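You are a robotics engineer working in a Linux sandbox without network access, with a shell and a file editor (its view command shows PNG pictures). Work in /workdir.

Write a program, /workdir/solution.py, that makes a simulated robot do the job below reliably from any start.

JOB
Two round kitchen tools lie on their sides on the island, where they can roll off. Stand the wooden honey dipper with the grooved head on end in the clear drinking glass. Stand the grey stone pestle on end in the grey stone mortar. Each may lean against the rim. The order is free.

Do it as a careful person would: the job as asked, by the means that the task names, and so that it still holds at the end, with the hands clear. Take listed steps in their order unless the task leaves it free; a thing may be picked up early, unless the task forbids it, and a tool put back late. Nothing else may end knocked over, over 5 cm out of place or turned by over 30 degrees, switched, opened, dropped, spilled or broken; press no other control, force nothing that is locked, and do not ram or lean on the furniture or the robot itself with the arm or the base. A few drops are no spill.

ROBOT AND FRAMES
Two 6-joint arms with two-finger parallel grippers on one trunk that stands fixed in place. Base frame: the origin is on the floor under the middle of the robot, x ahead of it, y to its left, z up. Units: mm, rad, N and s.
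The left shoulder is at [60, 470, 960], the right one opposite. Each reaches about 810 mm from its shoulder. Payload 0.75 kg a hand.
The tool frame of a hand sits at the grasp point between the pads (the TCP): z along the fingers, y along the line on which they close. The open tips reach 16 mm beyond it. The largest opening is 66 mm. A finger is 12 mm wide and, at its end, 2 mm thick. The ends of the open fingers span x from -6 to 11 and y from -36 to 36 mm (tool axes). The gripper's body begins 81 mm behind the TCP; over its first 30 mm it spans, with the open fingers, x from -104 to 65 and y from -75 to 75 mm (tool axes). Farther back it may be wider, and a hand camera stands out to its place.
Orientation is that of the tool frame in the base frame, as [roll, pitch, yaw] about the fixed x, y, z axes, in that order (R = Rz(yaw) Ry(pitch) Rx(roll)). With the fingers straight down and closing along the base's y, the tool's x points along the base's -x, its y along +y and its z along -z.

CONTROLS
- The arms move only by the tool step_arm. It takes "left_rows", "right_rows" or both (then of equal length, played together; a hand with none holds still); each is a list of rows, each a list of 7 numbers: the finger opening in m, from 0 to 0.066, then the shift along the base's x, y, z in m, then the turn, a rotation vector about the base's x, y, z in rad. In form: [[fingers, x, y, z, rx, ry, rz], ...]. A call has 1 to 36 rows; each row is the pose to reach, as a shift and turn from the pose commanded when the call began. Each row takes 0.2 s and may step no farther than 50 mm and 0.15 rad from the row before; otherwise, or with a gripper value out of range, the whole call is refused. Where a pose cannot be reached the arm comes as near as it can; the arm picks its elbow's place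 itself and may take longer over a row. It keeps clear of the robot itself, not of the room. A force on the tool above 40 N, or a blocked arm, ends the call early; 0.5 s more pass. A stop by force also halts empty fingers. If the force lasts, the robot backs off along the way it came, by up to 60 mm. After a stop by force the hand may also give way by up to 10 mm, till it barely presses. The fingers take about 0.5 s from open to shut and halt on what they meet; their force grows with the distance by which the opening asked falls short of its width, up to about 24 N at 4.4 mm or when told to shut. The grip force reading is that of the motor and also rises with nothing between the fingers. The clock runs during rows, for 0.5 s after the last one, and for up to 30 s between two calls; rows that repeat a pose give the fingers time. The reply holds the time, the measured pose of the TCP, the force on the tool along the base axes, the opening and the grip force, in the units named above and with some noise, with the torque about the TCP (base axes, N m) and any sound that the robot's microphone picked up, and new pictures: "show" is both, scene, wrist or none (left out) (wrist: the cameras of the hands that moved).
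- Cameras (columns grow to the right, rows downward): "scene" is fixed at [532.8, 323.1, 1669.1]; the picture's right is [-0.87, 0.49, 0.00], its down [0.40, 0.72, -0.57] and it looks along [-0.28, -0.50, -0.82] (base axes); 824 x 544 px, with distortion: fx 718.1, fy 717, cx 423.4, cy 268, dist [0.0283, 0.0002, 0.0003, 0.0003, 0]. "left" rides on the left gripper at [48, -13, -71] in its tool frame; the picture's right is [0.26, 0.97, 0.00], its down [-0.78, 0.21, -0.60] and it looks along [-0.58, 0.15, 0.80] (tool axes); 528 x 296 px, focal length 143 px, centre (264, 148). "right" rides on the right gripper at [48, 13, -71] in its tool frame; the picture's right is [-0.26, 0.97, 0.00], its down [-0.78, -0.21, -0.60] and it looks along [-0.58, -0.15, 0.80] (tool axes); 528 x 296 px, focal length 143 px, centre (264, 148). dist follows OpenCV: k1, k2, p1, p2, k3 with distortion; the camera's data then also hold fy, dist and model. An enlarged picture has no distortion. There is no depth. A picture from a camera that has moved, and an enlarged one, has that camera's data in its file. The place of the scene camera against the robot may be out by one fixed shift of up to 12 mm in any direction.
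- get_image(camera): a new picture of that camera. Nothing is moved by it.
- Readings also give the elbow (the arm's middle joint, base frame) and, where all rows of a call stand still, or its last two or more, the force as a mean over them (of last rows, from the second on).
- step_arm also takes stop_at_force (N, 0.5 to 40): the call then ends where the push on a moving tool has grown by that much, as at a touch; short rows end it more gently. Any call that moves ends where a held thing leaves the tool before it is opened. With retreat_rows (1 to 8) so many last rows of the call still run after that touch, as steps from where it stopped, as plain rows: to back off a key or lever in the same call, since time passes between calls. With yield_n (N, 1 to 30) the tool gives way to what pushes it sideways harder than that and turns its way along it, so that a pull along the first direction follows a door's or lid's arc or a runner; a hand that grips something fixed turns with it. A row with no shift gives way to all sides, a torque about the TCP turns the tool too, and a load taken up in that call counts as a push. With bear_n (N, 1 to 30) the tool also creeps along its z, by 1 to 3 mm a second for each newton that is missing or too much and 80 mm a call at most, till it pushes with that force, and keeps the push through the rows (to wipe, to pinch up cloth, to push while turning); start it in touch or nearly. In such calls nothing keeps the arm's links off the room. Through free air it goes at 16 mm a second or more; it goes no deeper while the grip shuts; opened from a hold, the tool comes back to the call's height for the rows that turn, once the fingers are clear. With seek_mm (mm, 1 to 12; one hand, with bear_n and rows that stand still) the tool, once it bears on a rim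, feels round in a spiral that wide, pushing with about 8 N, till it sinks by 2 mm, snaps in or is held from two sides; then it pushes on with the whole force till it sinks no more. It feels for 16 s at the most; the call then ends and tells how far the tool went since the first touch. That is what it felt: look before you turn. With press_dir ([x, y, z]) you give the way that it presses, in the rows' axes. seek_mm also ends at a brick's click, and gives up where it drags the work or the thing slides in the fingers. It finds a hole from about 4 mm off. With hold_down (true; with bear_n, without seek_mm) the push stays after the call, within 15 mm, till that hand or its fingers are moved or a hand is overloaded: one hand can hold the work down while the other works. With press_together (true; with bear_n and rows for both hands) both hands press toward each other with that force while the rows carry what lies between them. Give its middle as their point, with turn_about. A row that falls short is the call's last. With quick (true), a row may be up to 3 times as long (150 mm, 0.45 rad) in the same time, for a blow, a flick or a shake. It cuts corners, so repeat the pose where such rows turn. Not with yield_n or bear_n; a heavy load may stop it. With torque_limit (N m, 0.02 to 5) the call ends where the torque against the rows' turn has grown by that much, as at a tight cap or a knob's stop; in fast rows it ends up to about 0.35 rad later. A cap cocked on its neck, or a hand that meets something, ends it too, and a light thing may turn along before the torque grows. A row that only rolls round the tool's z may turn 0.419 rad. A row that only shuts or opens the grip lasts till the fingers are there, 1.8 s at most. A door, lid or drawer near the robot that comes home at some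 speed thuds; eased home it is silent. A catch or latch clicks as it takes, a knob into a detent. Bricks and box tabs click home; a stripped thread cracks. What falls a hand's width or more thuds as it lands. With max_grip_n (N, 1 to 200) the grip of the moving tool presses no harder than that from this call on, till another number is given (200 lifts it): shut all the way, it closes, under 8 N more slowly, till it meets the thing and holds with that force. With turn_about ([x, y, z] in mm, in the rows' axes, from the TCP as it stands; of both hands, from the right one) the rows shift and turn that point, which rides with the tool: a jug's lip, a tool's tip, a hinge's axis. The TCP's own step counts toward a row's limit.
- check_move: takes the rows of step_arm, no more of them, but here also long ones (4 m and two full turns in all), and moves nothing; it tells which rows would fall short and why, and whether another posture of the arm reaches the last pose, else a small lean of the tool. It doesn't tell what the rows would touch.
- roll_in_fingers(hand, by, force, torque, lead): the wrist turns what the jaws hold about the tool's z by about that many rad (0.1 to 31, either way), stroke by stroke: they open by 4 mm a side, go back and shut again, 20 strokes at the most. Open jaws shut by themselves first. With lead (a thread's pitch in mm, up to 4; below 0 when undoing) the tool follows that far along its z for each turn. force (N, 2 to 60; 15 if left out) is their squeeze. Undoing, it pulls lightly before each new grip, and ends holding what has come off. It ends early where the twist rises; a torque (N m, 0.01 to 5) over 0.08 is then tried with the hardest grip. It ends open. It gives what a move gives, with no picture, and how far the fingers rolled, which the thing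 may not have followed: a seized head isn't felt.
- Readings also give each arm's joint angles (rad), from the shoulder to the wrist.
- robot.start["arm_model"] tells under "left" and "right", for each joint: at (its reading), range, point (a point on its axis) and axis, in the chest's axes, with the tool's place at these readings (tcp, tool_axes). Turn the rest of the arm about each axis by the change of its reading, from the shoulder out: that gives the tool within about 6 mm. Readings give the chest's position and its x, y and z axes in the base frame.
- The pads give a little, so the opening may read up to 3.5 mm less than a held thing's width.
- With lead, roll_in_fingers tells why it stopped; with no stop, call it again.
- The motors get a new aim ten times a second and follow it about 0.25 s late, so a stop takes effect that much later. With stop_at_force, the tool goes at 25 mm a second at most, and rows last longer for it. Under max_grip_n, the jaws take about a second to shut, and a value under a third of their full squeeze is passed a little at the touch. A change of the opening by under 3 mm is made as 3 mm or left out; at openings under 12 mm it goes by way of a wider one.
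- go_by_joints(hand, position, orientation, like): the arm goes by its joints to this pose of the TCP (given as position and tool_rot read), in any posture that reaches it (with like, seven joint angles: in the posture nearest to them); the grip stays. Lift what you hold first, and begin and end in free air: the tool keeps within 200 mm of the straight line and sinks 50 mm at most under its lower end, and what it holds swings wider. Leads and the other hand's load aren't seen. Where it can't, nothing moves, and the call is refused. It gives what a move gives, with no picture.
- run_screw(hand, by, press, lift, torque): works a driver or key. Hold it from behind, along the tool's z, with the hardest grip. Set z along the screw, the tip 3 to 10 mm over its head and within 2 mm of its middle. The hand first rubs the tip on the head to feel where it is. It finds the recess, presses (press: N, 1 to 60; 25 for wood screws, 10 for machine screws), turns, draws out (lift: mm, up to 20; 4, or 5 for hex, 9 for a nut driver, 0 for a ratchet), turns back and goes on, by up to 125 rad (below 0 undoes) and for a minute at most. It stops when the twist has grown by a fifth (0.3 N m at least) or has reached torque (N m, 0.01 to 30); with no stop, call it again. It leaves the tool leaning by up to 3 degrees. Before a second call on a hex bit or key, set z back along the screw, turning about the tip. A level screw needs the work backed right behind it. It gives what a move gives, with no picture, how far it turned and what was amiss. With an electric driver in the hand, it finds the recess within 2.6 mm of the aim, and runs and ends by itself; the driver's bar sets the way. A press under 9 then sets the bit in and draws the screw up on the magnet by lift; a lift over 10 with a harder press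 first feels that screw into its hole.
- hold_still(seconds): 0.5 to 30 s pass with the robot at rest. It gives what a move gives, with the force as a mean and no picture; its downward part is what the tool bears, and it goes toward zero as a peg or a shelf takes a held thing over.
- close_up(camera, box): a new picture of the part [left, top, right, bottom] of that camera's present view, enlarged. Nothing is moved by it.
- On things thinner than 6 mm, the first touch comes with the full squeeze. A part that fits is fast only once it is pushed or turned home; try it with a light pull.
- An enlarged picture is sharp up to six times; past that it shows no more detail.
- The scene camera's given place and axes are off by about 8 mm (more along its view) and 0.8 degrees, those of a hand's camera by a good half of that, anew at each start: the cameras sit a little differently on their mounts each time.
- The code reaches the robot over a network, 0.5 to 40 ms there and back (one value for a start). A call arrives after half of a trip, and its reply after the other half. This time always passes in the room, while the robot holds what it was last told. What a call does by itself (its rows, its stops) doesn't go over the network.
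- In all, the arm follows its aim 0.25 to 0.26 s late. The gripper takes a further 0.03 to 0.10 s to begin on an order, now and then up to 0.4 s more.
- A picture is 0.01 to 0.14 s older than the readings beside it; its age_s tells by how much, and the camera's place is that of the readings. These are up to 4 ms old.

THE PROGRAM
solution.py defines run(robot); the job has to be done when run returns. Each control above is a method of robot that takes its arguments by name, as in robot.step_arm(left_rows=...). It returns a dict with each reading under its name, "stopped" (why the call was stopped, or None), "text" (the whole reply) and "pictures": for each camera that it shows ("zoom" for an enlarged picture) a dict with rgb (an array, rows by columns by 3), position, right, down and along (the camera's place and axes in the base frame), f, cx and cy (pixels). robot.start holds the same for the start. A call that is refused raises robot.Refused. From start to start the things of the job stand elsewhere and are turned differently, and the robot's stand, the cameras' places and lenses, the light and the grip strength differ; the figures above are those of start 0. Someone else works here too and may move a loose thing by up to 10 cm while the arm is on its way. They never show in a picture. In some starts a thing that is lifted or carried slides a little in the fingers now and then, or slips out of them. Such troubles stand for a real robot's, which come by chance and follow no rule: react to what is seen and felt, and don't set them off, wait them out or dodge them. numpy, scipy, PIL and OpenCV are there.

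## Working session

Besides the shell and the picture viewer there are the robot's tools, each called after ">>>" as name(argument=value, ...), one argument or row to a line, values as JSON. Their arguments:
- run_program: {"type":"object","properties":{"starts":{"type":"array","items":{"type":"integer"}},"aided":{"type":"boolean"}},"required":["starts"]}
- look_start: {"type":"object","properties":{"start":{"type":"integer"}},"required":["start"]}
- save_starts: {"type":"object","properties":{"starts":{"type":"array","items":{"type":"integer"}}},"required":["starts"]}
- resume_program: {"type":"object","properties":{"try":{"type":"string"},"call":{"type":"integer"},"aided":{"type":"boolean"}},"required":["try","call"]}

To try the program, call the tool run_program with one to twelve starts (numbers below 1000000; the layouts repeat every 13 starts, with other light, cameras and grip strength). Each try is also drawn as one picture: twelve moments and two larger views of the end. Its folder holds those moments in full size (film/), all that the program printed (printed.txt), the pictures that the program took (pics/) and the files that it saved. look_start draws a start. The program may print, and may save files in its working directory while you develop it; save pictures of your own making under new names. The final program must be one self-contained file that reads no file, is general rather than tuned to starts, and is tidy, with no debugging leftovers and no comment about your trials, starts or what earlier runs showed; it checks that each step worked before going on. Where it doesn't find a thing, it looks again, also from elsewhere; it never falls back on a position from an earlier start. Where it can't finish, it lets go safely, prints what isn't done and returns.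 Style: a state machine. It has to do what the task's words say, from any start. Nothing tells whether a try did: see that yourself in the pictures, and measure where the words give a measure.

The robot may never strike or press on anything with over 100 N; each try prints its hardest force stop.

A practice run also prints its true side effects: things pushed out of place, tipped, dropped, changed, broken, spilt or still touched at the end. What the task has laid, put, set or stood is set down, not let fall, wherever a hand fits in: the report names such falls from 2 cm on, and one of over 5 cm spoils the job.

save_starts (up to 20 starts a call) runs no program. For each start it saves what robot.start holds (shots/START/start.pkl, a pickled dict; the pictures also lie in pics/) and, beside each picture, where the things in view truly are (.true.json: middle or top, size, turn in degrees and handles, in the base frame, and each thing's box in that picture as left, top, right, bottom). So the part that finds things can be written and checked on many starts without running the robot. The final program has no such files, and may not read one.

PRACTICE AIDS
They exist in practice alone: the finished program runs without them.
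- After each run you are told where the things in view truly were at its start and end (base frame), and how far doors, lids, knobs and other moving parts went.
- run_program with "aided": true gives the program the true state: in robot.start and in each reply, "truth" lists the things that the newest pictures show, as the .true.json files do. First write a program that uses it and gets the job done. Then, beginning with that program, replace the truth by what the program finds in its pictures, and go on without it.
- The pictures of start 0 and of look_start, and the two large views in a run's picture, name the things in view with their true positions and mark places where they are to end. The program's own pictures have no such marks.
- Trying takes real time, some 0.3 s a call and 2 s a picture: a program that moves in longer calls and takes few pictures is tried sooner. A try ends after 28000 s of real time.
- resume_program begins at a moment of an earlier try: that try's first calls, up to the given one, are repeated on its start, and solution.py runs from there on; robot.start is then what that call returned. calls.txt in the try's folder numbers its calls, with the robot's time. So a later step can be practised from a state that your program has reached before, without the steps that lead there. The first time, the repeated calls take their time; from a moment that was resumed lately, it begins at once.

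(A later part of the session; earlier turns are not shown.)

>>> run_program(
  starts=[63,65,66,67,68],
  aided=true,
)

```text
start 63: the program ran to its end; ended at 406 s after 278 calls; force stops 0; side effects: none; picture: runs/017_start63/film.png
truly, at the start (base frame, mm): honey dipper middle [368.0, -36.0, 912.0], turned -57.0 degrees; pestle middle [504.0, -203.0, 919.0], turned -173.0 degrees; mortar top [547.0, -323.0, 924.0], turned 101.0 degrees; mortar middle [547.0, -323.0, 945.0], turned 101.0 degrees; tumbler middle [509.0, -59.0, 946.0], turned 88.0 degrees; parsley sprig middle [612.0, -478.0, 909.0], turned 94.0 degrees; piece of bread middle [699.0, -74.0, 961.0]; piece of bread middle [699.0, -55.0, 980.0]; piece of bread middle [714.0, -92.0, 971.0]
truly, at the end (base frame, mm): honey dipper middle [501.0, -32.0, 978.0], turned -77.0 degrees; tumbler top [509.0, -59.0, 912.0], turned 88.0 degrees; pestle middle [578.0, -308.0, 993.0], turned -153.0 degrees; mortar middle [547.0, -323.0, 945.0], turned 101.0 degrees; parsley sprig middle [612.0, -478.0, 909.0], turned 94.0 degrees
grasp: the fingers missed the handle of the honey dipper
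grasp: a finger rests on the honey dipper
grasp: a finger rests on the honey dipper
The pestle stands in the mortar.
The honey dipper stands in the glass.
{'pes': 37, 'hon': 16} cpu 53

start 65: the program ran to its end; ended at 276 s after 163 calls; force stops 0; side effects: none; picture: runs/017_start65/film.png
truly, at the start (base frame, mm): honey dipper middle [346.0, 33.0, 912.0], turned 94.0 degrees; tumbler top [529.0, 34.0, 912.0], turned -7.0 degrees; pestle middle [391.0, -225.0, 919.0], turned 57.0 degrees; mortar top [535.0, -214.0, 924.0], turned -172.0 degrees; mortar middle [535.0, -214.0, 945.0], turned -172.0 degrees; tumbler middle [529.0, 34.0, 946.0], turned -7.0 degrees; parsley sprig middle [612.0, -478.0, 909.0], turned 94.0 degrees
truly, at the end (base frame, mm): honey dipper middle [503.0, 19.0, 977.0], turned 34.0 degrees; tumbler top [529.0, 34.0, 912.0], turned -7.0 degrees; pestle middle [539.0, -178.0, 997.0], turned -105.0 degrees; mortar top [535.0, -214.0, 924.0], turned -172.0 degrees; mortar middle [535.0, -214.0, 945.0], turned -172.0 degrees; parsley sprig middle [612.0, -478.0, 909.0], turned 94.0 degrees
The pestle stands in the mortar.
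The honey dipper stands in the glass.
{'pes': 24, 'hon': 19} cpu 34

start 66: the program ran to its end; ended at 221 s after 156 calls; force stops 0; side effects: none; picture: runs/017_start66/film.png
truly, at the start (base frame, mm): honey dipper middle [312.0, 85.0, 912.0], turned -65.0 degrees; pestle middle [316.0, -134.0, 919.0], turned 82.0 degrees; mortar top [514.0, -23.0, 924.0], turned -30.0 degrees; tumbler middle [465.0, 162.0, 946.0], turned -35.0 degrees; mortar middle [514.0, -23.0, 945.0], turned -30.0 degrees; piece of bread middle [649.0, -5.0, 980.0]; piece of bread middle [649.0, -24.0, 961.0]; piece of bread middle [664.0, -42.0, 971.0]; piece of bread middle [673.0, -25.0, 968.0]; piece of bread middle [664.0, 26.0, 974.0]; piece of bread middle [684.0, -54.0, 956.0]; piece of bread middle [687.0, 1.0, 981.0]; piece of bread middle [691.0, 58.0, 977.0]; piece of bread middle [683.0, 51.0, 956.0]; piece of bread middle [691.0, -27.0, 952.0]
truly, at the end (base frame, mm): honey dipper middle [479.0, 142.0, 979.0], turned 117.0 degrees; pestle middle [481.0, -46.0, 995.0], turned 32.0 degrees; mortar top [514.0, -23.0, 924.0], turned -30.0 degrees; parsley sprig middle [562.0, -428.0, 909.0], turned 94.0 degrees; tumbler middle [465.0, 162.0, 946.0], turned -35.0 degrees; parsley sprig middle [612.0, -385.0, 909.0], turned 86.0 degrees
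lift: stopped in row 5 (right hand): the held thing left the tool; the commanded pose is now the measured one
The pestle stands in the mortar.
The honey dipper stands in the glass.
{'pes': 23, 'hon': 18} cpu 36

start 67: the program ran to its end; ended at 292 s after 147 calls; force stops 0; side effects: none; picture: runs/017_start67/film.png
truly, at the start (base frame, mm): honey dipper middle [351.0, 64.0, 912.0], turned -82.0 degrees; tumbler top [448.0, 91.0, 912.0], turned 138.0 degrees; pestle middle [357.0, -243.0, 919.0], turned -59.0 degrees; mortar top [510.0, -115.0, 924.0], turned 103.0 degrees; tumbler middle [448.0, 91.0, 946.0], turned 138.0 degrees; mortar middle [510.0, -115.0, 945.0], turned 103.0 degrees; parsley sprig middle [562.0, -428.0, 909.0], turned 94.0 degrees; piece of bread middle [649.0, -6.0, 980.0]; piece of bread middle [664.0, 26.0, 974.0]; parsley sprig middle [612.0, -385.0, 909.0], turned 86.0 degrees; piece of bread middle [691.0, 58.0, 977.0]
truly, at the end (base frame, mm): honey dipper middle [456.0, 71.0, 976.0], turned 108.0 degrees; tumbler top [448.0, 91.0, 912.0], turned 138.0 degrees; pestle middle [537.0, -94.0, 994.0], turned -141.0 degrees; parsley sprig middle [562.0, -428.0, 909.0], turned 94.0 degrees
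aim: the pestle is not under the hand
The pestle stands in the mortar.
The honey dipper stands in the glass.
{'pes': 26, 'hon': 26} cpu 31

start 68: the program ran to its end; ended at 278 s after 137 calls; force stops 0; side effects: none; picture: runs/017_start68/film.png
truly, at the start (base frame, mm): honey dipper middle [390.0, -23.0, 912.0], turned 75.0 degrees; tumbler top [508.0, 120.0, 912.0], turned 24.0 degrees; pestle middle [332.0, -272.0, 919.0], turned -32.0 degrees; mortar top [521.0, -172.0, 924.0], turned 58.0 degrees; mortar middle [521.0, -172.0, 945.0], turned 58.0 degrees; tumbler middle [508.0, 120.0, 946.0], turned 24.0 degrees; piece of bread middle [649.0, -56.0, 980.0]; piece of bread middle [664.0, -92.0, 971.0]; piece of bread middle [659.0, -85.0, 953.0]; piece of bread middle [649.0, -41.0, 950.0]; piece of bread middle [673.0, -75.0, 968.0]; piece of bread middle [664.0, -24.0, 974.0]; piece of bread middle [684.0, -104.0, 956.0]; piece of bread middle [655.0, -16.0, 950.0]; piece of bread middle [687.0, -49.0, 981.0]; piece of bread middle [702.0, -95.0, 968.0]
truly, at the end (base frame, mm): honey dipper middle [478.0, 109.0, 979.0], turned 29.0 degrees; tumbler top [508.0, 120.0, 912.0], turned 24.0 degrees; pestle middle [498.0, -175.0, 980.0], turned 11.0 degrees; mortar top [521.0, -172.0, 924.0], turned 58.0 degrees; parsley sprig middle [562.0, -478.0, 909.0], turned 94.0 degrees; parsley sprig middle [612.0, -435.0, 909.0], turned 86.0 degrees
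The pestle stands in the mortar.
The honey dipper stands in the glass.
{'pes': 46, 'hon': 14} cpu 26
```

```bash
cd /workdir && python dev/sum.py 017 | cut -c1-520
```

```text
63 |pes lat-1/.95 f1 s97t-8/0.95 L22[4,9,7] L22[4,8,7] L22[2,7,4] S[-2,-1,-4] rel(touch) |hon lat-10/.93 lat4/.92 lat-6/.93 f-16 |hon lat1/.92 f7 !grasp |hon lat-7/.93 lat2/.92 f-6 !grasp |hon lat-2/.93 f-6 !grasp |hon lat1/.92 f-3 s127t16/0.92 L18[-6,2,-6] L18[-5,2,-5] S[2,0,4] rel(touch)
65 SEARCH |pes lat2/.93 f5 s116t29/0.88 L30[-1,5,-0] L21[1,5,1] L21[3,5,5] S[-2,1,-5] rel(touch) |hon lat-0/.92 f5 s123t15/0.91 L17[-4,15,-6] L17[-2,15,-7] L19[-3,15,-8] S[3,-4,8] rel(touch)
66 |pes lat-1/.92 f3 !lift |pes lat0/.93 f3 s103t56/0.86 L28[5,1,6] L23[4,-1,4] L21[4,-1,4] S[-2,0,-3] rel(free) |hon lat1/.92 f2 s129t15/0.92 L18[-1,-7,1] L18[0,-8,3] L18[1,-8,4] S[-3,2,-5] rel(touch)
67 SEARCH !aim SEARCH |pes lat1/.93 f-2 s103t23/0.91 L21[-2,5,4] L17[-2,7,5] S[-0,-0,-1] rel(free) |hon lat-0/.92 f-0 s128t15/0.91 L23[1,-3,-2] L23[0,-2,-2] S[0,0,1] rel(touch)
68 SEARCH |pes lat1/.93 f-1 s114t46/0.93 L17[-3,6,1] L18[-3,6,-1] S[1,2,3] rel(touch) SEARCH |hon lat0/.92 f3 s123t4/0.92 L14[-3,11,-4] L14[-4,11,-6] S[1,2,6] rel(touch)
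```

```bash
cd /workdir && ls && wc -l src/*.py && cat build.sh && ls runs 2>/dev/null | tail -20
```

```text
build.sh
dev
m.png
mont.py
pics
runs
shots
solution.py
src
start0
t1.py
t10.py
t11.py
t12.py
t13.py
t14.py
t15.py
t16.py
t17.py
t18.py
t19.py
t2.py
t20.py
t3.py
t4.py
t5.py
t6.py
t7.py
t8.py
t9.py
  182 src/p0_head.py
  403 src/p1_vision.py
  287 src/p2_plan.py
  159 src/p3_robot.py
  408 src/p4_job.py
 1439 total
#!/bin/bash
# ./build.sh [dev]  -> solution.py
cd /workdir; cat src/p*.py > solution.py; [ "$1" = dev ] && cat dev/trace.py >> solution.py; python -c "import solution" && wc -l solution.py
015_start24
015_start60
015_start61
015_start62
015_start63
015_start64
015_start65
016_start61
016_start63
016_start64
016_start66
016_start67
016_start68
016_start69
016_start70
017_start63
017_start65
017_start66
017_start67
017_start68
```

```bash
cd /workdir && cat src/p0_head.py src/p1_vision.py
```

```text
"""Stand the honey dipper in the glass and the pestle in the mortar, each head down.

Lengths are in mm and angles in rad; places are in the base frame unless said otherwise.
"""
from collections import Counter
from dataclasses import dataclass, replace
from functools import cached_property
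from itertools import product

import cv2
import numpy as np
from scipy.spatial.transform import Rotation

TABLE = 900.0
UP = np.array([0.0, 0.0, 1.0])
PAD = np.array([3.0, 0.0, 0.0])
WIDEST = 66.0


@dataclass(frozen=True)
class Pot:
    """A round vessel; heights are over the island's top."""
    name: str
    radius: float
    bore: float
    height: float
    floor: float
    clear: bool


@dataclass(frozen=True)
class Rod:
    """A round tool; its profile lists (distance from the head's tip, radius).

    grips: where to take it; gaps: how wide to open for that, each the easiest first.
    lean: how far from upright it is set down."""
    name: str
    pot: Pot
    length: float
    profile: tuple
    wooden: bool
    grips: tuple
    gaps: tuple
    lean: float

    def radius(self, s):
        return np.interp(s, *zip(*self.profile))

    @property
    def head(self):
        return max(self.profile, key=lambda ball: ball[1])

    def middle(self, line):
        return line.at(self.length / 2)

    def balls(self, line, count=7):
        """Rows of x, y, z, radius that fill the rod."""
        s = np.linspace(self.head[0] - 6, self.profile[-1][0], count)
        return np.column_stack([line.at(s), self.radius(s) + 2])


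GLASS = Pot("glass", radius=39.5, bore=36.0, height=92.0, floor=11.0, clear=True)
MORTAR = Pot("mortar", radius=64.5, bore=51.0, height=90.0, floor=24.0, clear=False)
DIPPER = Rod("honey dipper", GLASS, 140.0, wooden=True, lean=0.31,
             grips=(114.0, 122.0, 102.0), gaps=(32.0, 23.0, 18.0),
             profile=((6.5, 6.5), (13.4, 10.3), (20.5, 11.7), (28.2, 10.2), (37.0, 6.5),
                      (44.5, 3.3), (136.0, 4.2)))
PESTLE = Rod("pestle", MORTAR, 151.0, wooden=False, lean=0.38,
             grips=(100.0, 112.0, 86.0, 124.0), gaps=(66.0, 46.0, 39.0),
             profile=((17.5, 18.3), (24.0, 19.2), (78.0, 12.6), (139.0, 13.2)))
RODS = (PESTLE, DIPPER)


# ---------------------------------------------------------------- geometry

def unit(v):
    return v / np.linalg.norm(v, axis=-1, keepdims=True)


def dot(a, b):
    return np.sum(a * b, axis=-1, keepdims=True)


def vec(*parts):
    return np.stack(np.broadcast_arrays(*parts), axis=-1).astype(float)


def level(yaw):
    return vec(np.cos(yaw), np.sin(yaw), 0.0)


def flat(v):
    return v * [1.0, 1.0, 0.0]


def size(v):
    return np.linalg.norm(v, axis=-1)


def bearing(v):
    return np.arctan2(v[..., 1], v[..., 0])


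def wrap(angle):
    return (angle + np.pi) % (2 * np.pi) - np.pi


def about(axis, angle):
    """Rotation matrices about the x (0), y (1) or z (2) axis."""
    i, j = (axis + 1) % 3, (axis + 2) % 3
    m = np.zeros(np.shape(angle) + (3, 3))
    m[..., axis, axis] = 1.0
    m[..., i, i] = m[..., j, j] = np.cos(angle)
    m[..., j, i] = np.sin(angle)
    m[..., i, j] = -np.sin(angle)
    return m


def frame(first, second):
    """Axes as columns: along first, toward second, and across both."""
    second = unit(second - dot(second, first) * first)
    first = np.broadcast_to(first, second.shape)
    return np.stack([first, second, np.cross(first, second)], axis=-1)


def turned(rotvec):
    return Rotation.from_rotvec(rotvec).as_matrix()


def turn_between(start, end):
    return Rotation.from_matrix(end @ np.swapaxes(start, -1, -2)).as_rotvec()


def apply(rot, v):
    return np.einsum("...ij,...j->...i", rot, v)


@dataclass
class Line:
    """Where a rod is: the tip of its head, and the direction from there to the handle's end."""
    tip: np.ndarray
    axis: np.ndarray

    def at(self, s):
        return self.tip + np.asarray(s)[..., None] * self.axis

    def shifted(self, by):
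        return Line(self.tip + by, self.axis)


@dataclass
class Pose:
    """A tool frame, or an array of them: the origin (the TCP) and the axes as columns."""
    at: np.ndarray
    rot: np.ndarray

    def __getitem__(self, index):
        return Pose(self.at[index], self.rot[index])

    def to_base(self, points):
        origin = self.at if self.at.ndim == 1 else self.at[..., None, :]
        return points @ np.swapaxes(self.rot, -1, -2) + origin

    def carrying(self, line):
        return Line(self.at + apply(self.rot, line.tip), apply(self.rot, line.axis))

    def own(self, line):
        return Line((line.tip - self.at) @ self.rot, line.axis @ self.rot)

    def shifted(self, by):
        return Pose(self.at + by, self.rot)


def lying(rod, x, y, yaw, rise=0.0, pitch=0.0):
    """A rod resting on its head and its handle's end, middle at x, y, head toward yaw."""
    (s0, r0), (s1, r1) = rod.head, rod.profile[-1]
    slope = (r1 - r0) / (s1 - s0)
    axis = unit(vec(-np.cos(yaw), -np.sin(yaw), slope + pitch))
    middle = vec(x, y, TABLE + r0 + slope * (rod.length / 2 - s0) + rise)
    return Line(middle - axis * rod.length / 2, axis)


# ---------------------------------------------------------------- vision

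MAP_STEP = 2.0
MAP_X = np.arange(170.0, 800.0, MAP_STEP)
MAP_Y = np.arange(-640.0, 600.0, MAP_STEP)
ISLAND_FROM = 240.0
SEEN, SURE, WHOLE = 0.55, 0.8, 0.86


def blur(image, sigma):
    return cv2.GaussianBlur(image, (0, 0), max(sigma, 0.3))


def ramp(value, low, high):
    return np.clip((value - low) / (high - low), 0.0, 1.0)


def disc(diameter):
    return cv2.getStructuringElement(cv2.MORPH_ELLIPSE, (int(diameter) | 1,) * 2)


def lookup(image, pixels, outside=np.nan):
    pixels = np.clip(pixels, -9, 9999).astype(np.float32)
    return cv2.remap(image, pixels, None, cv2.INTER_LINEAR, borderValue=(outside,) * 4)


class View:
    """One picture with its camera, which truly sits `shift` away from its given place."""

    def __init__(self, picture, shift=0.0):
        self.rgb = np.asarray(picture["rgb"], np.float32)
        self.eye = np.asarray(picture["position"], float) + shift
        self.axes = np.array([picture[k] for k in ("right", "down", "along")], float)
        self.focal = np.array([picture["f"], picture.get("fy", picture["f"])], float)
        self.centre = np.array([picture["cx"], picture["cy"]], float) - 0.5
        self.bulge = picture.get("dist", [0.0])[0]
        self.extent = np.array(self.rgb.shape[1::-1])

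    def project(self, points):
        local = (points - self.eye) @ self.axes.T
        slopes = local[..., :2] / np.maximum(local[..., 2:], 1.0)
        if self.bulge:
            slopes = slopes * (1 + self.bulge * dot(slopes, slopes))
        return slopes * self.focal + self.centre

    def shows(self, points):
        pixels = self.project(points)
        return ((pixels > 1) & (pixels < self.extent - 2)).all(axis=-1)

    def scale(self, point):
        """Pixels per mm at a point."""
        return self.focal[0] / max((point - self.eye) @ self.axes[2], 40.0)

    def sample(self, image, points, outside=np.nan):
        return lookup(image, self.project(points), outside)

    def from_above(self, image, height):
        """The image laid on the map grid, at a height over the island."""
        return self.sample(image, vec(MAP_X[:, None], MAP_Y, TABLE + height), outside=0.0)

    @cached_property
    def balanced(self):
        """Colours relative to the white of the island's top."""
        pixels = self.rgb[::3, ::3].reshape(-1, 3)
        pale = pixels.min(axis=1)
        return self.rgb / np.maximum(np.median(pixels[pale >= np.percentile(pale, 82)], axis=0), 1)

    @cached_property
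    def light(self):
        return self.balanced.mean(axis=2)

    @cached_property
    def colourful(self):
        smooth = blur(self.balanced, 0.8)
        return np.ptp(smooth, axis=2) / (smooth.max(axis=2) + smooth.min(axis=2) + 0.25)

    @cached_property
    def wood(self):
        r, g, b = cv2.split(blur(self.balanced, 0.5))
        hue = (g - b) / np.maximum(r - b, 0.01)
        return (np.sqrt(ramp((r - b) / (r + b + 0.25), 0.02, 0.36))
                * ramp(hue, 0.15, 0.35) * ramp(hue, 1.3, 1.0))

    def speckle(self, scale):
        """Grey texture as fine as the pestle's, running in all directions."""
        fine = max(0.55, 0.25 * scale)
        image = blur(np.log(self.light + 0.12), fine)
        image = image - blur(image, 3 * fine)
        gx, gy = np.gradient(image)
        xx, xy, yy = (blur(m, max(1.2, 0.7 * scale)) for m in (gx * gx, gx * gy, gy * gy))
        least = (xx + yy) / 2 - np.sqrt(((xx - yy) / 2) ** 2 + xy ** 2)
        energy = np.sqrt(np.maximum(least, 0)) * fine
        grain = np.percentile(energy[self.light > 0.6], 25)
        full = max(np.percentile(energy, 97), 6 * grain, 0.006)
        rough = cv2.erode(blur(ramp(energy, 1.5 * grain, 0.7 * full), fine), disc(max(3, 2.2 * scale)))
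        return rough * ramp(self.colourful, 0.22, 0.12)

    def dark_lines(self, scale):
        """Lines as thin as the glass's rim, darker than both their sides."""
        around = cv2.morphologyEx(blur(self.light, 0.5), cv2.MORPH_CLOSE, disc(max(5, 6 * scale)))
        return np.sqrt(ramp((around - blur(self.light, 0.5)) / (around + 0.1), 0.03, 0.5))


def optimise(quality, spread, bands, pull=0.004, crowd=160, rounds=22):
    """Differential evolution around zero, from wide to narrow bands.

    quality(offsets, band) gives rows of outline contrasts (NaN where unseen). Returns the best
    offsets and the share of their outline that the picture bears out."""
    rng = np.random.default_rng(0)
    spread = np.asarray(spread, float)

    def merit(z, band):
        contrast = quality(z * spread, band)
        seen = np.isfinite(contrast).sum(axis=1) + 0.15 * contrast.shape[1]
        return np.nansum(np.tanh(2 * contrast), axis=1) / seen - pull * (z * z).sum(axis=1)

    z = rng.normal(size=(12 * crowd, len(spread)))
    z[0] = 0.0
    z = z[np.argsort(-merit(z, bands[0]))[:crowd]]
    for band in bands:
        z[crowd // 2:] += rng.normal(size=z[crowd // 2:].shape) * 0.08
        merits = merit(z, band)
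        for _ in range(rounds):
            leaders = z[np.argsort(-merits)[rng.integers(crowd // 6, size=crowd)]]
            trial = z + 0.5 * (leaders - z) + 0.7 * (rng.permutation(z) - rng.permutation(z))
            gained = merit(trial, band)
            better = gained > merits
            z[better], merits[better] = trial[better], gained[better]
        order = np.argsort(-merits)
        z = z[order]
    best = z[:1] * spread
    contrast = quality(best, bands[-2])[0]
    return best[0], np.mean(contrast > 0.15) / (max(np.isfinite(contrast).mean(), 0.3) + 0.05)


class Contrast:
    """Reads how much more of a feature lies just inside an outline than just outside."""

    def __init__(self, view, feature, near):
        self.view, self.feature, self.scale, self.blurred = view, feature, view.scale(near), {}

    def read(self, points, band):
        if band not in self.blurred:
            self.blurred[band] = blur(self.feature, 0.5 * band * self.scale)
        return self.view.sample(self.blurred[band], points)

    def across(self, points, normals, band, room=np.inf):
        step = max(band, 0.8 / self.scale)
        return (self.read(points - normals * np.minimum(step, room), band)
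                - self.read(points + normals * step, band))


def rod_outline(rod, line, eye):
    """Points of the rods' silhouettes, their outward normals, the radius at each, and which of
    them lie in line with the head."""
    (first, _), (widest, radius), (last, _) = rod.profile[0], rod.head, rod.profile[-1]
    knots, shaft = np.linspace(first, widest + 10, 12), np.linspace(widest + 10, last, 21)
    round_head = np.pi + np.linspace(-1, 1, 22) * (1.9 if rod.wooden else 1.6)
    angle = np.concatenate([round_head, np.repeat([np.pi / 2, -np.pi / 2], 21), np.linspace(-1.25, 1.25, 10)])
    slant = size(np.cross(line.axis, unit(line.at(widest) - eye)))[:, None]
    outermost = np.argmax((slant * np.cos(round_head))[..., None] * knots + rod.radius(knots), axis=-1)
    s = np.hstack([knots[outermost], np.tile([*shaft, *shaft, *[last] * 10], (len(slant), 1))])
    centres = line.tip[:, None] + s[..., None] * line.axis[:, None]
    sight = unit(centres - eye)
    side = unit(np.cross(line.axis[:, None], sight))
    normals = np.cos(angle)[:, None] * np.cross(sight, side) + np.sin(angle)[:, None] * side
    radii = rod.radius(s)
    merged = (np.arange(len(angle)) >= 22) & (np.hypot((s - widest) * slant, radii) < radius)
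    return centres + radii[..., None] * normals, normals, radii[..., None], merged


def fit_rod(view, rod, place, spread, hidden=None, widest=6.0):
    """Fits place(*offsets), a Line, to the rod's outline; hidden(points) masks what is covered."""
    near = place(*np.zeros(len(spread))).at(rod.length * 0.6)
    feature = view.wood if rod.wooden else view.speckle(view.scale(near))
    contrast = Contrast(view, feature, near)

    def quality(offsets, band):
        points, normals, radii, merged = rod_outline(rod, place(*offsets.T), view.eye)
        return np.where(merged if hidden is None else merged | hidden(points), np.nan,
                        contrast.across(points, normals, band, radii))

    bands = (widest, 2.0, 0.8) if rod.wooden else (widest, 3.0, 1.5)
    offsets, support = optimise(quality, spread, bands)
    return place(*offsets), support


def fit_lying(view, rod, line, spread, hidden=None):
    """Refines a lying rod; spread is for its place, yaw, height and pitch."""
    (x, y, _), yaw = rod.middle(line), bearing(-line.axis)
    fitted, support = fit_rod(view, rod, lambda dx, dy, dyaw, rise, pitch:
                              lying(rod, x + dx, y + dy, yaw + dyaw, rise, pitch),
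                              (spread[0], *spread), hidden)
    return lying(rod, *rod.middle(fitted)[:2], bearing(-fitted.axis)), support


def fit_pot(view, pot, place, spread, hidden=None):
    """Refines the middle of a pot's rim: a dark line for the glass, a far edge for the mortar."""
    middle = vec(place[0], place[1], TABLE + pot.height)
    arc = np.pi if pot.clear else 1.85
    normals = level(bearing(middle - view.eye) + np.linspace(-arc, arc, 72, endpoint=False))
    feature = view.dark_lines(view.scale(middle)) if pot.clear else ramp(view.light, 1.0, 0.3)
    contrast = Contrast(view, feature, middle)

    def quality(offsets, band):
        radius = pot.radius - (1.2 if pot.clear else 0.0) + offsets[:, 2, None, None]
        points = (middle + offsets * [1, 1, 0])[:, None] + radius * normals
        if pot.clear:
            sides = (contrast.read(points + normals * side * (2 * band + 3), band) for side in (-1, 1))
            values = (contrast.read(points, band) - sum(sides) / 2) * max(1.0, band / 1.5)
        else:
            values = contrast.across(points, normals, band)
        return values if hidden is None else np.where(hidden(points), np.nan, values)

    offsets, support = optimise(quality, (spread, spread, 1.0), (5.0, 2.0, 1.0), crowd=90)
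    return middle + offsets * [1, 1, 0], support


def finger_outline(gap):
    """The corners of the finger on the tool's +y side, as a hand camera sees them."""
    return np.array([(27.4, 42.7, -78.3), (8.0, 3.2, 15.0), (8.0, 0.0, 15.0), (-0.9, 0.0, 15.0),
                     (-24.6, 6.3, -51.0)]) + [0, gap / 2, 0]


def fit_mount(view, pose, gap):
    """How far a hand camera sits off its given place (tool axes), by its fingers' edges."""
    points, normals = [], []
    for side in (-1, 1):
        corners = finger_outline(gap) * [1, side, 1]
        for i, steps in ((0, np.linspace(0.45, 0.98, 12)), (2, np.linspace(0.1, 0.9, 4)),
                         (3, np.linspace(0.02, 0.8, 14))):
            edge = corners[i] + steps[:, None] * (corners[i + 1] - corners[i])
            du, dv = unit(np.diff(view.project(pose.to_base(edge[[0, -1]])), axis=0)[0])
            points += list(edge)
            normals += [(-side * dv, side * du)] * len(steps)
    points, normals, images = np.array(points), np.array(normals), {}

    def quality(offsets, band):
        if band not in images:
            images[band] = blur(np.log(view.light + 0.1), 0.5 + 0.4 * band)
        pixels = view.project(pose.to_base(points - offsets[:, None]))
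        outer, inner = (lookup(images[band], pixels + normals * band * way) for way in (1, -1))
        return 0.7 * np.maximum(outer - inner, 0.3 * (inner - outer))

    shift, support = optimise(quality, (4.0, 4.0, 4.0), (5.0, 2.5, 1.2), crowd=60, rounds=14)
    return shift if support > SEEN else np.zeros(3)


def behind_fingers(view, pose, gap, sides=(-1, 1)):
    """A test for the points that these fingers cover in their own camera's picture."""
    mask = np.zeros(view.rgb.shape[:2], np.float32)
    for side in sides:
        rest = [(-50, gap / 2 + 10, -100), (-50, 200, -100), (15, 200, -60), (27, gap / 2 + 25, -38)]
        corners = np.vstack([finger_outline(gap)[1:], rest]) * [1, side, 1]
        cv2.fillPoly(mask, [view.project(pose.to_base(corners)).round().astype(np.int32)], 1.0)
    return lambda points: view.sample(blur(mask, 1.0), points) > 0.2


def behind_wall(eye, rim, pot):
    """A test for the points that a stone pot's wall covers."""
    def hidden(points):
        share = (rim[2] - points[..., 2:]) / (eye[2] - points[..., 2:])
        radii = [size(flat(points + (eye - points) * share * k - rim)) for k in (0.0, 0.5, 1.0)]
        return (share[..., 0] > 0) & (np.min(radii, 0) < pot.radius + 3) & (np.max(radii, 0) > pot.bore)
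    return hidden


def fit_held(view, rod, pose, gap, held):
    """Refines a gripped rod, in tool axes, from the hand's own picture.

    That it has slid along itself is believed only where its whole outline shows."""
    s, up = (PAD - held.tip) @ held.axis, UP @ pose.rot
    droop = 0.0 if rod.wooden else wrap(np.arctan2(up[0], up[2]) - np.arctan2(held.axis[0], held.axis[2]))

    def place(slide, sink, pivot, aside, twist):
        axis = apply(about(2, twist) @ about(1, pivot + droop / 2), held.axis)
        return Line(held.at(s) + vec(0, aside, sink) - axis * np.minimum(s + slide, rod.length - 6)[..., None], axis)

    def hidden(points):
        return covered(points) & ((points - pose.at) @ pose.rot[:, 0] < 12)

    covered = behind_fingers(view, pose, gap, [np.sign((view.eye - pose.at) @ pose.rot[:, 1])])
    sink, pivot = (2.0, 0.02) if rod.wooden else (4.0, 0.15 + abs(droop) / 3)
    for slide in (16.0, 1.0):
        line, support = fit_rod(view, rod, lambda *offsets: pose.carrying(place(*offsets)),
                                (slide, sink, pivot, 1.0, 0.02), hidden, 3.0)
        if support > WHOLE:
            break
    return pose.own(line), support


def fit_hanging(view, rod, pose, held, hidden):
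    """Refines a gripped rod, in tool axes, from afar; it may have swung between the pads."""
    line, s = pose.carrying(held), (PAD - held.tip) @ held.axis
    swung = np.cross(pose.rot[:, 1], line.axis)

    def place(dx, dy, pivot, sway):
        axis = unit(line.axis + np.multiply.outer(pivot, swung) + np.multiply.outer(sway, pose.rot[:, 1]))
        return Line(line.at(s) + vec(dx, dy, 0) - axis * s, axis)

    line, support = fit_rod(view, rod, place, (9.0, 9.0, 0.12, 0.04), hidden)
    return pose.own(line), support


def fit_standing(view, rod, rim):
    """Fits a rod that stands head down in its pot."""
    pot, (s, radius) = rod.pot, rod.head
    head = rim + UP * (pot.floor - pot.height + s)

    def place(dx, dy, dz, lean_x, lean_y):
        offset = vec(dx, dy, 0)
        offset = offset * np.minimum(1, (pot.bore - radius) / (size(offset)[..., None] + 0.1))
        axis = unit(vec(np.clip(lean_x, -1.3, 1.3), np.clip(lean_y, -1.3, 1.3), 1))
        return Line(head + offset + vec(0, 0, dz) - axis * s, axis)

    return fit_rod(view, rod, place, (12.0, 12.0, 1.5, 0.4, 0.4),
                   None if pot.clear else behind_wall(view.eye, rim, pot))


def island_edge(view):
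    """The x at which the island's white top begins."""
    light = view.sample(view.light, vec(MAP_X[:120, None], MAP_Y, TABLE))
    steps = np.nan_to_num(light[4:] - light[:-4]).sum(axis=1)
    return MAP_X[steps.argmax() + 2]


def clutter_gaps(view, known):
    """A map of distances to tall things, apart from the known ones (rows of x, y, top, radius)."""
    odd = np.maximum(ramp(view.colourful, 0.07, 0.12), ramp(view.light, 0.3, 0.2))
    odd = cv2.morphologyEx(odd, cv2.MORPH_CLOSE, disc(17))
    tall = np.min([view.sample(odd, vec(MAP_X[:, None], MAP_Y, TABLE + height), outside=2.0)
                   for height in (25.0, 50.0, 75.0)], axis=0)
    tall = (tall > 0.5) & (MAP_X[:, None] > np.where(tall > 1.5, 660, 480))
    for x, y, _, radius in known:
        tall &= np.hypot(MAP_X[:, None] - x, MAP_Y - y) > radius + 35
    tall = cv2.morphologyEx(tall.astype(np.uint8), cv2.MORPH_OPEN, disc(7))
    return cv2.distanceTransform(1 - tall, cv2.DIST_L2, 5).clip(0, 500) * MAP_STEP - 28


def peaks(score, count):
    """The map places of the highest separate peaks, with their cells."""
    score = np.where(MAP_X[:, None] > ISLAND_FROM, score, -1.0).astype(np.float32)
    found = []
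    for _ in range(count):
        i, j = np.unravel_index(score.argmax(), score.shape)
        found.append((MAP_X[i], MAP_Y[j], (i, j)))
        cv2.circle(score, (int(j), int(i)), int(60 / MAP_STEP), -1.0, -1)
    return found


def match(image, mask):
    return cv2.filter2D(image, -1, (mask / mask.sum()).astype(np.float32))


def template_grid():
    steps = np.arange(-100, 101, MAP_STEP)
    return np.meshgrid(steps, steps, indexing="ij")


def stone_map(view, height):
    light = view.from_above(view.light, height)
    white = blur(cv2.dilate(blur(light, 2.0), np.ones((61, 61))), 15.0)
    shade = light / (white + 0.05)
    return (ramp(shade, 0.9, 0.55) * ramp(view.from_above(view.colourful, height), 0.2, 0.1),
            ramp(shade, 0.55, 0.8) * ramp(light, 0.4, 0.6))


def guess_rods(view, rod, count=3):
    """Likely places of a lying rod anywhere in the picture, best first."""
    height = rod.head[1] * 0.8
    stone, marble = stone_map(view, height)
    feature = view.from_above(view.wood, height) if rod.wooden else stone
    gx, gy = template_grid()
    yaws = np.linspace(-np.pi, np.pi, 48, endpoint=False)
    scores = []
    for yaw in yaws:
        s = rod.length / 2 - gx * np.cos(yaw) - gy * np.sin(yaw)
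        core = np.clip(s, rod.profile[0][0], rod.profile[-1][0])
        side = gy * np.cos(yaw) - gx * np.sin(yaw)
        gap = np.hypot(s - core, side) - rod.radius(core)
        border = (gap > 4) & (gap < 16)
        halves = np.minimum(match(feature, (gap < 0) & (s < 50)), match(feature, (gap < 0) & (s > 50)))
        flanks = np.maximum(match(feature, border & (side > 0)), match(feature, border & (side < 0)))
        scores.append(halves - 0.35 * flanks - 0.5 * match(feature, border) + 0.3 * match(marble, border))
    best = np.argmax(scores, axis=0)
    return [lying(rod, x, y, yaws[best[cell]]) for x, y, cell in peaks(np.max(scores, axis=0), count)]


def guess_pots(view, pot, count=3):
    """Likely places of a pot anywhere in the picture, best first."""
    stone, marble = stone_map(view, pot.height)
    gap = np.hypot(*template_grid()) - pot.radius
    if pot.clear:
        lines = view.from_above(view.dark_lines(view.scale(vec(450, 0, TABLE))), pot.height)
        score = (match(lines, abs(gap + 1) < 1.6) - 0.7 * match(lines, abs(abs(gap) - 9) < 4)
                 + 0.3 * match(marble, gap < -5))
    else:
        light = view.from_above(view.light, pot.height)
        rough = ramp(blur(abs(light - blur(light, 2.0)), 2.0) / (blur(light, 2.0) + 0.1), 0.01, 0.06)
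        score = match(stone * rough, gap < 0) - 0.6 * match(stone * rough, abs(gap - 12) < 8)
    return [vec(x, y, TABLE + pot.height) for x, y, _ in peaks(score, count)]
```

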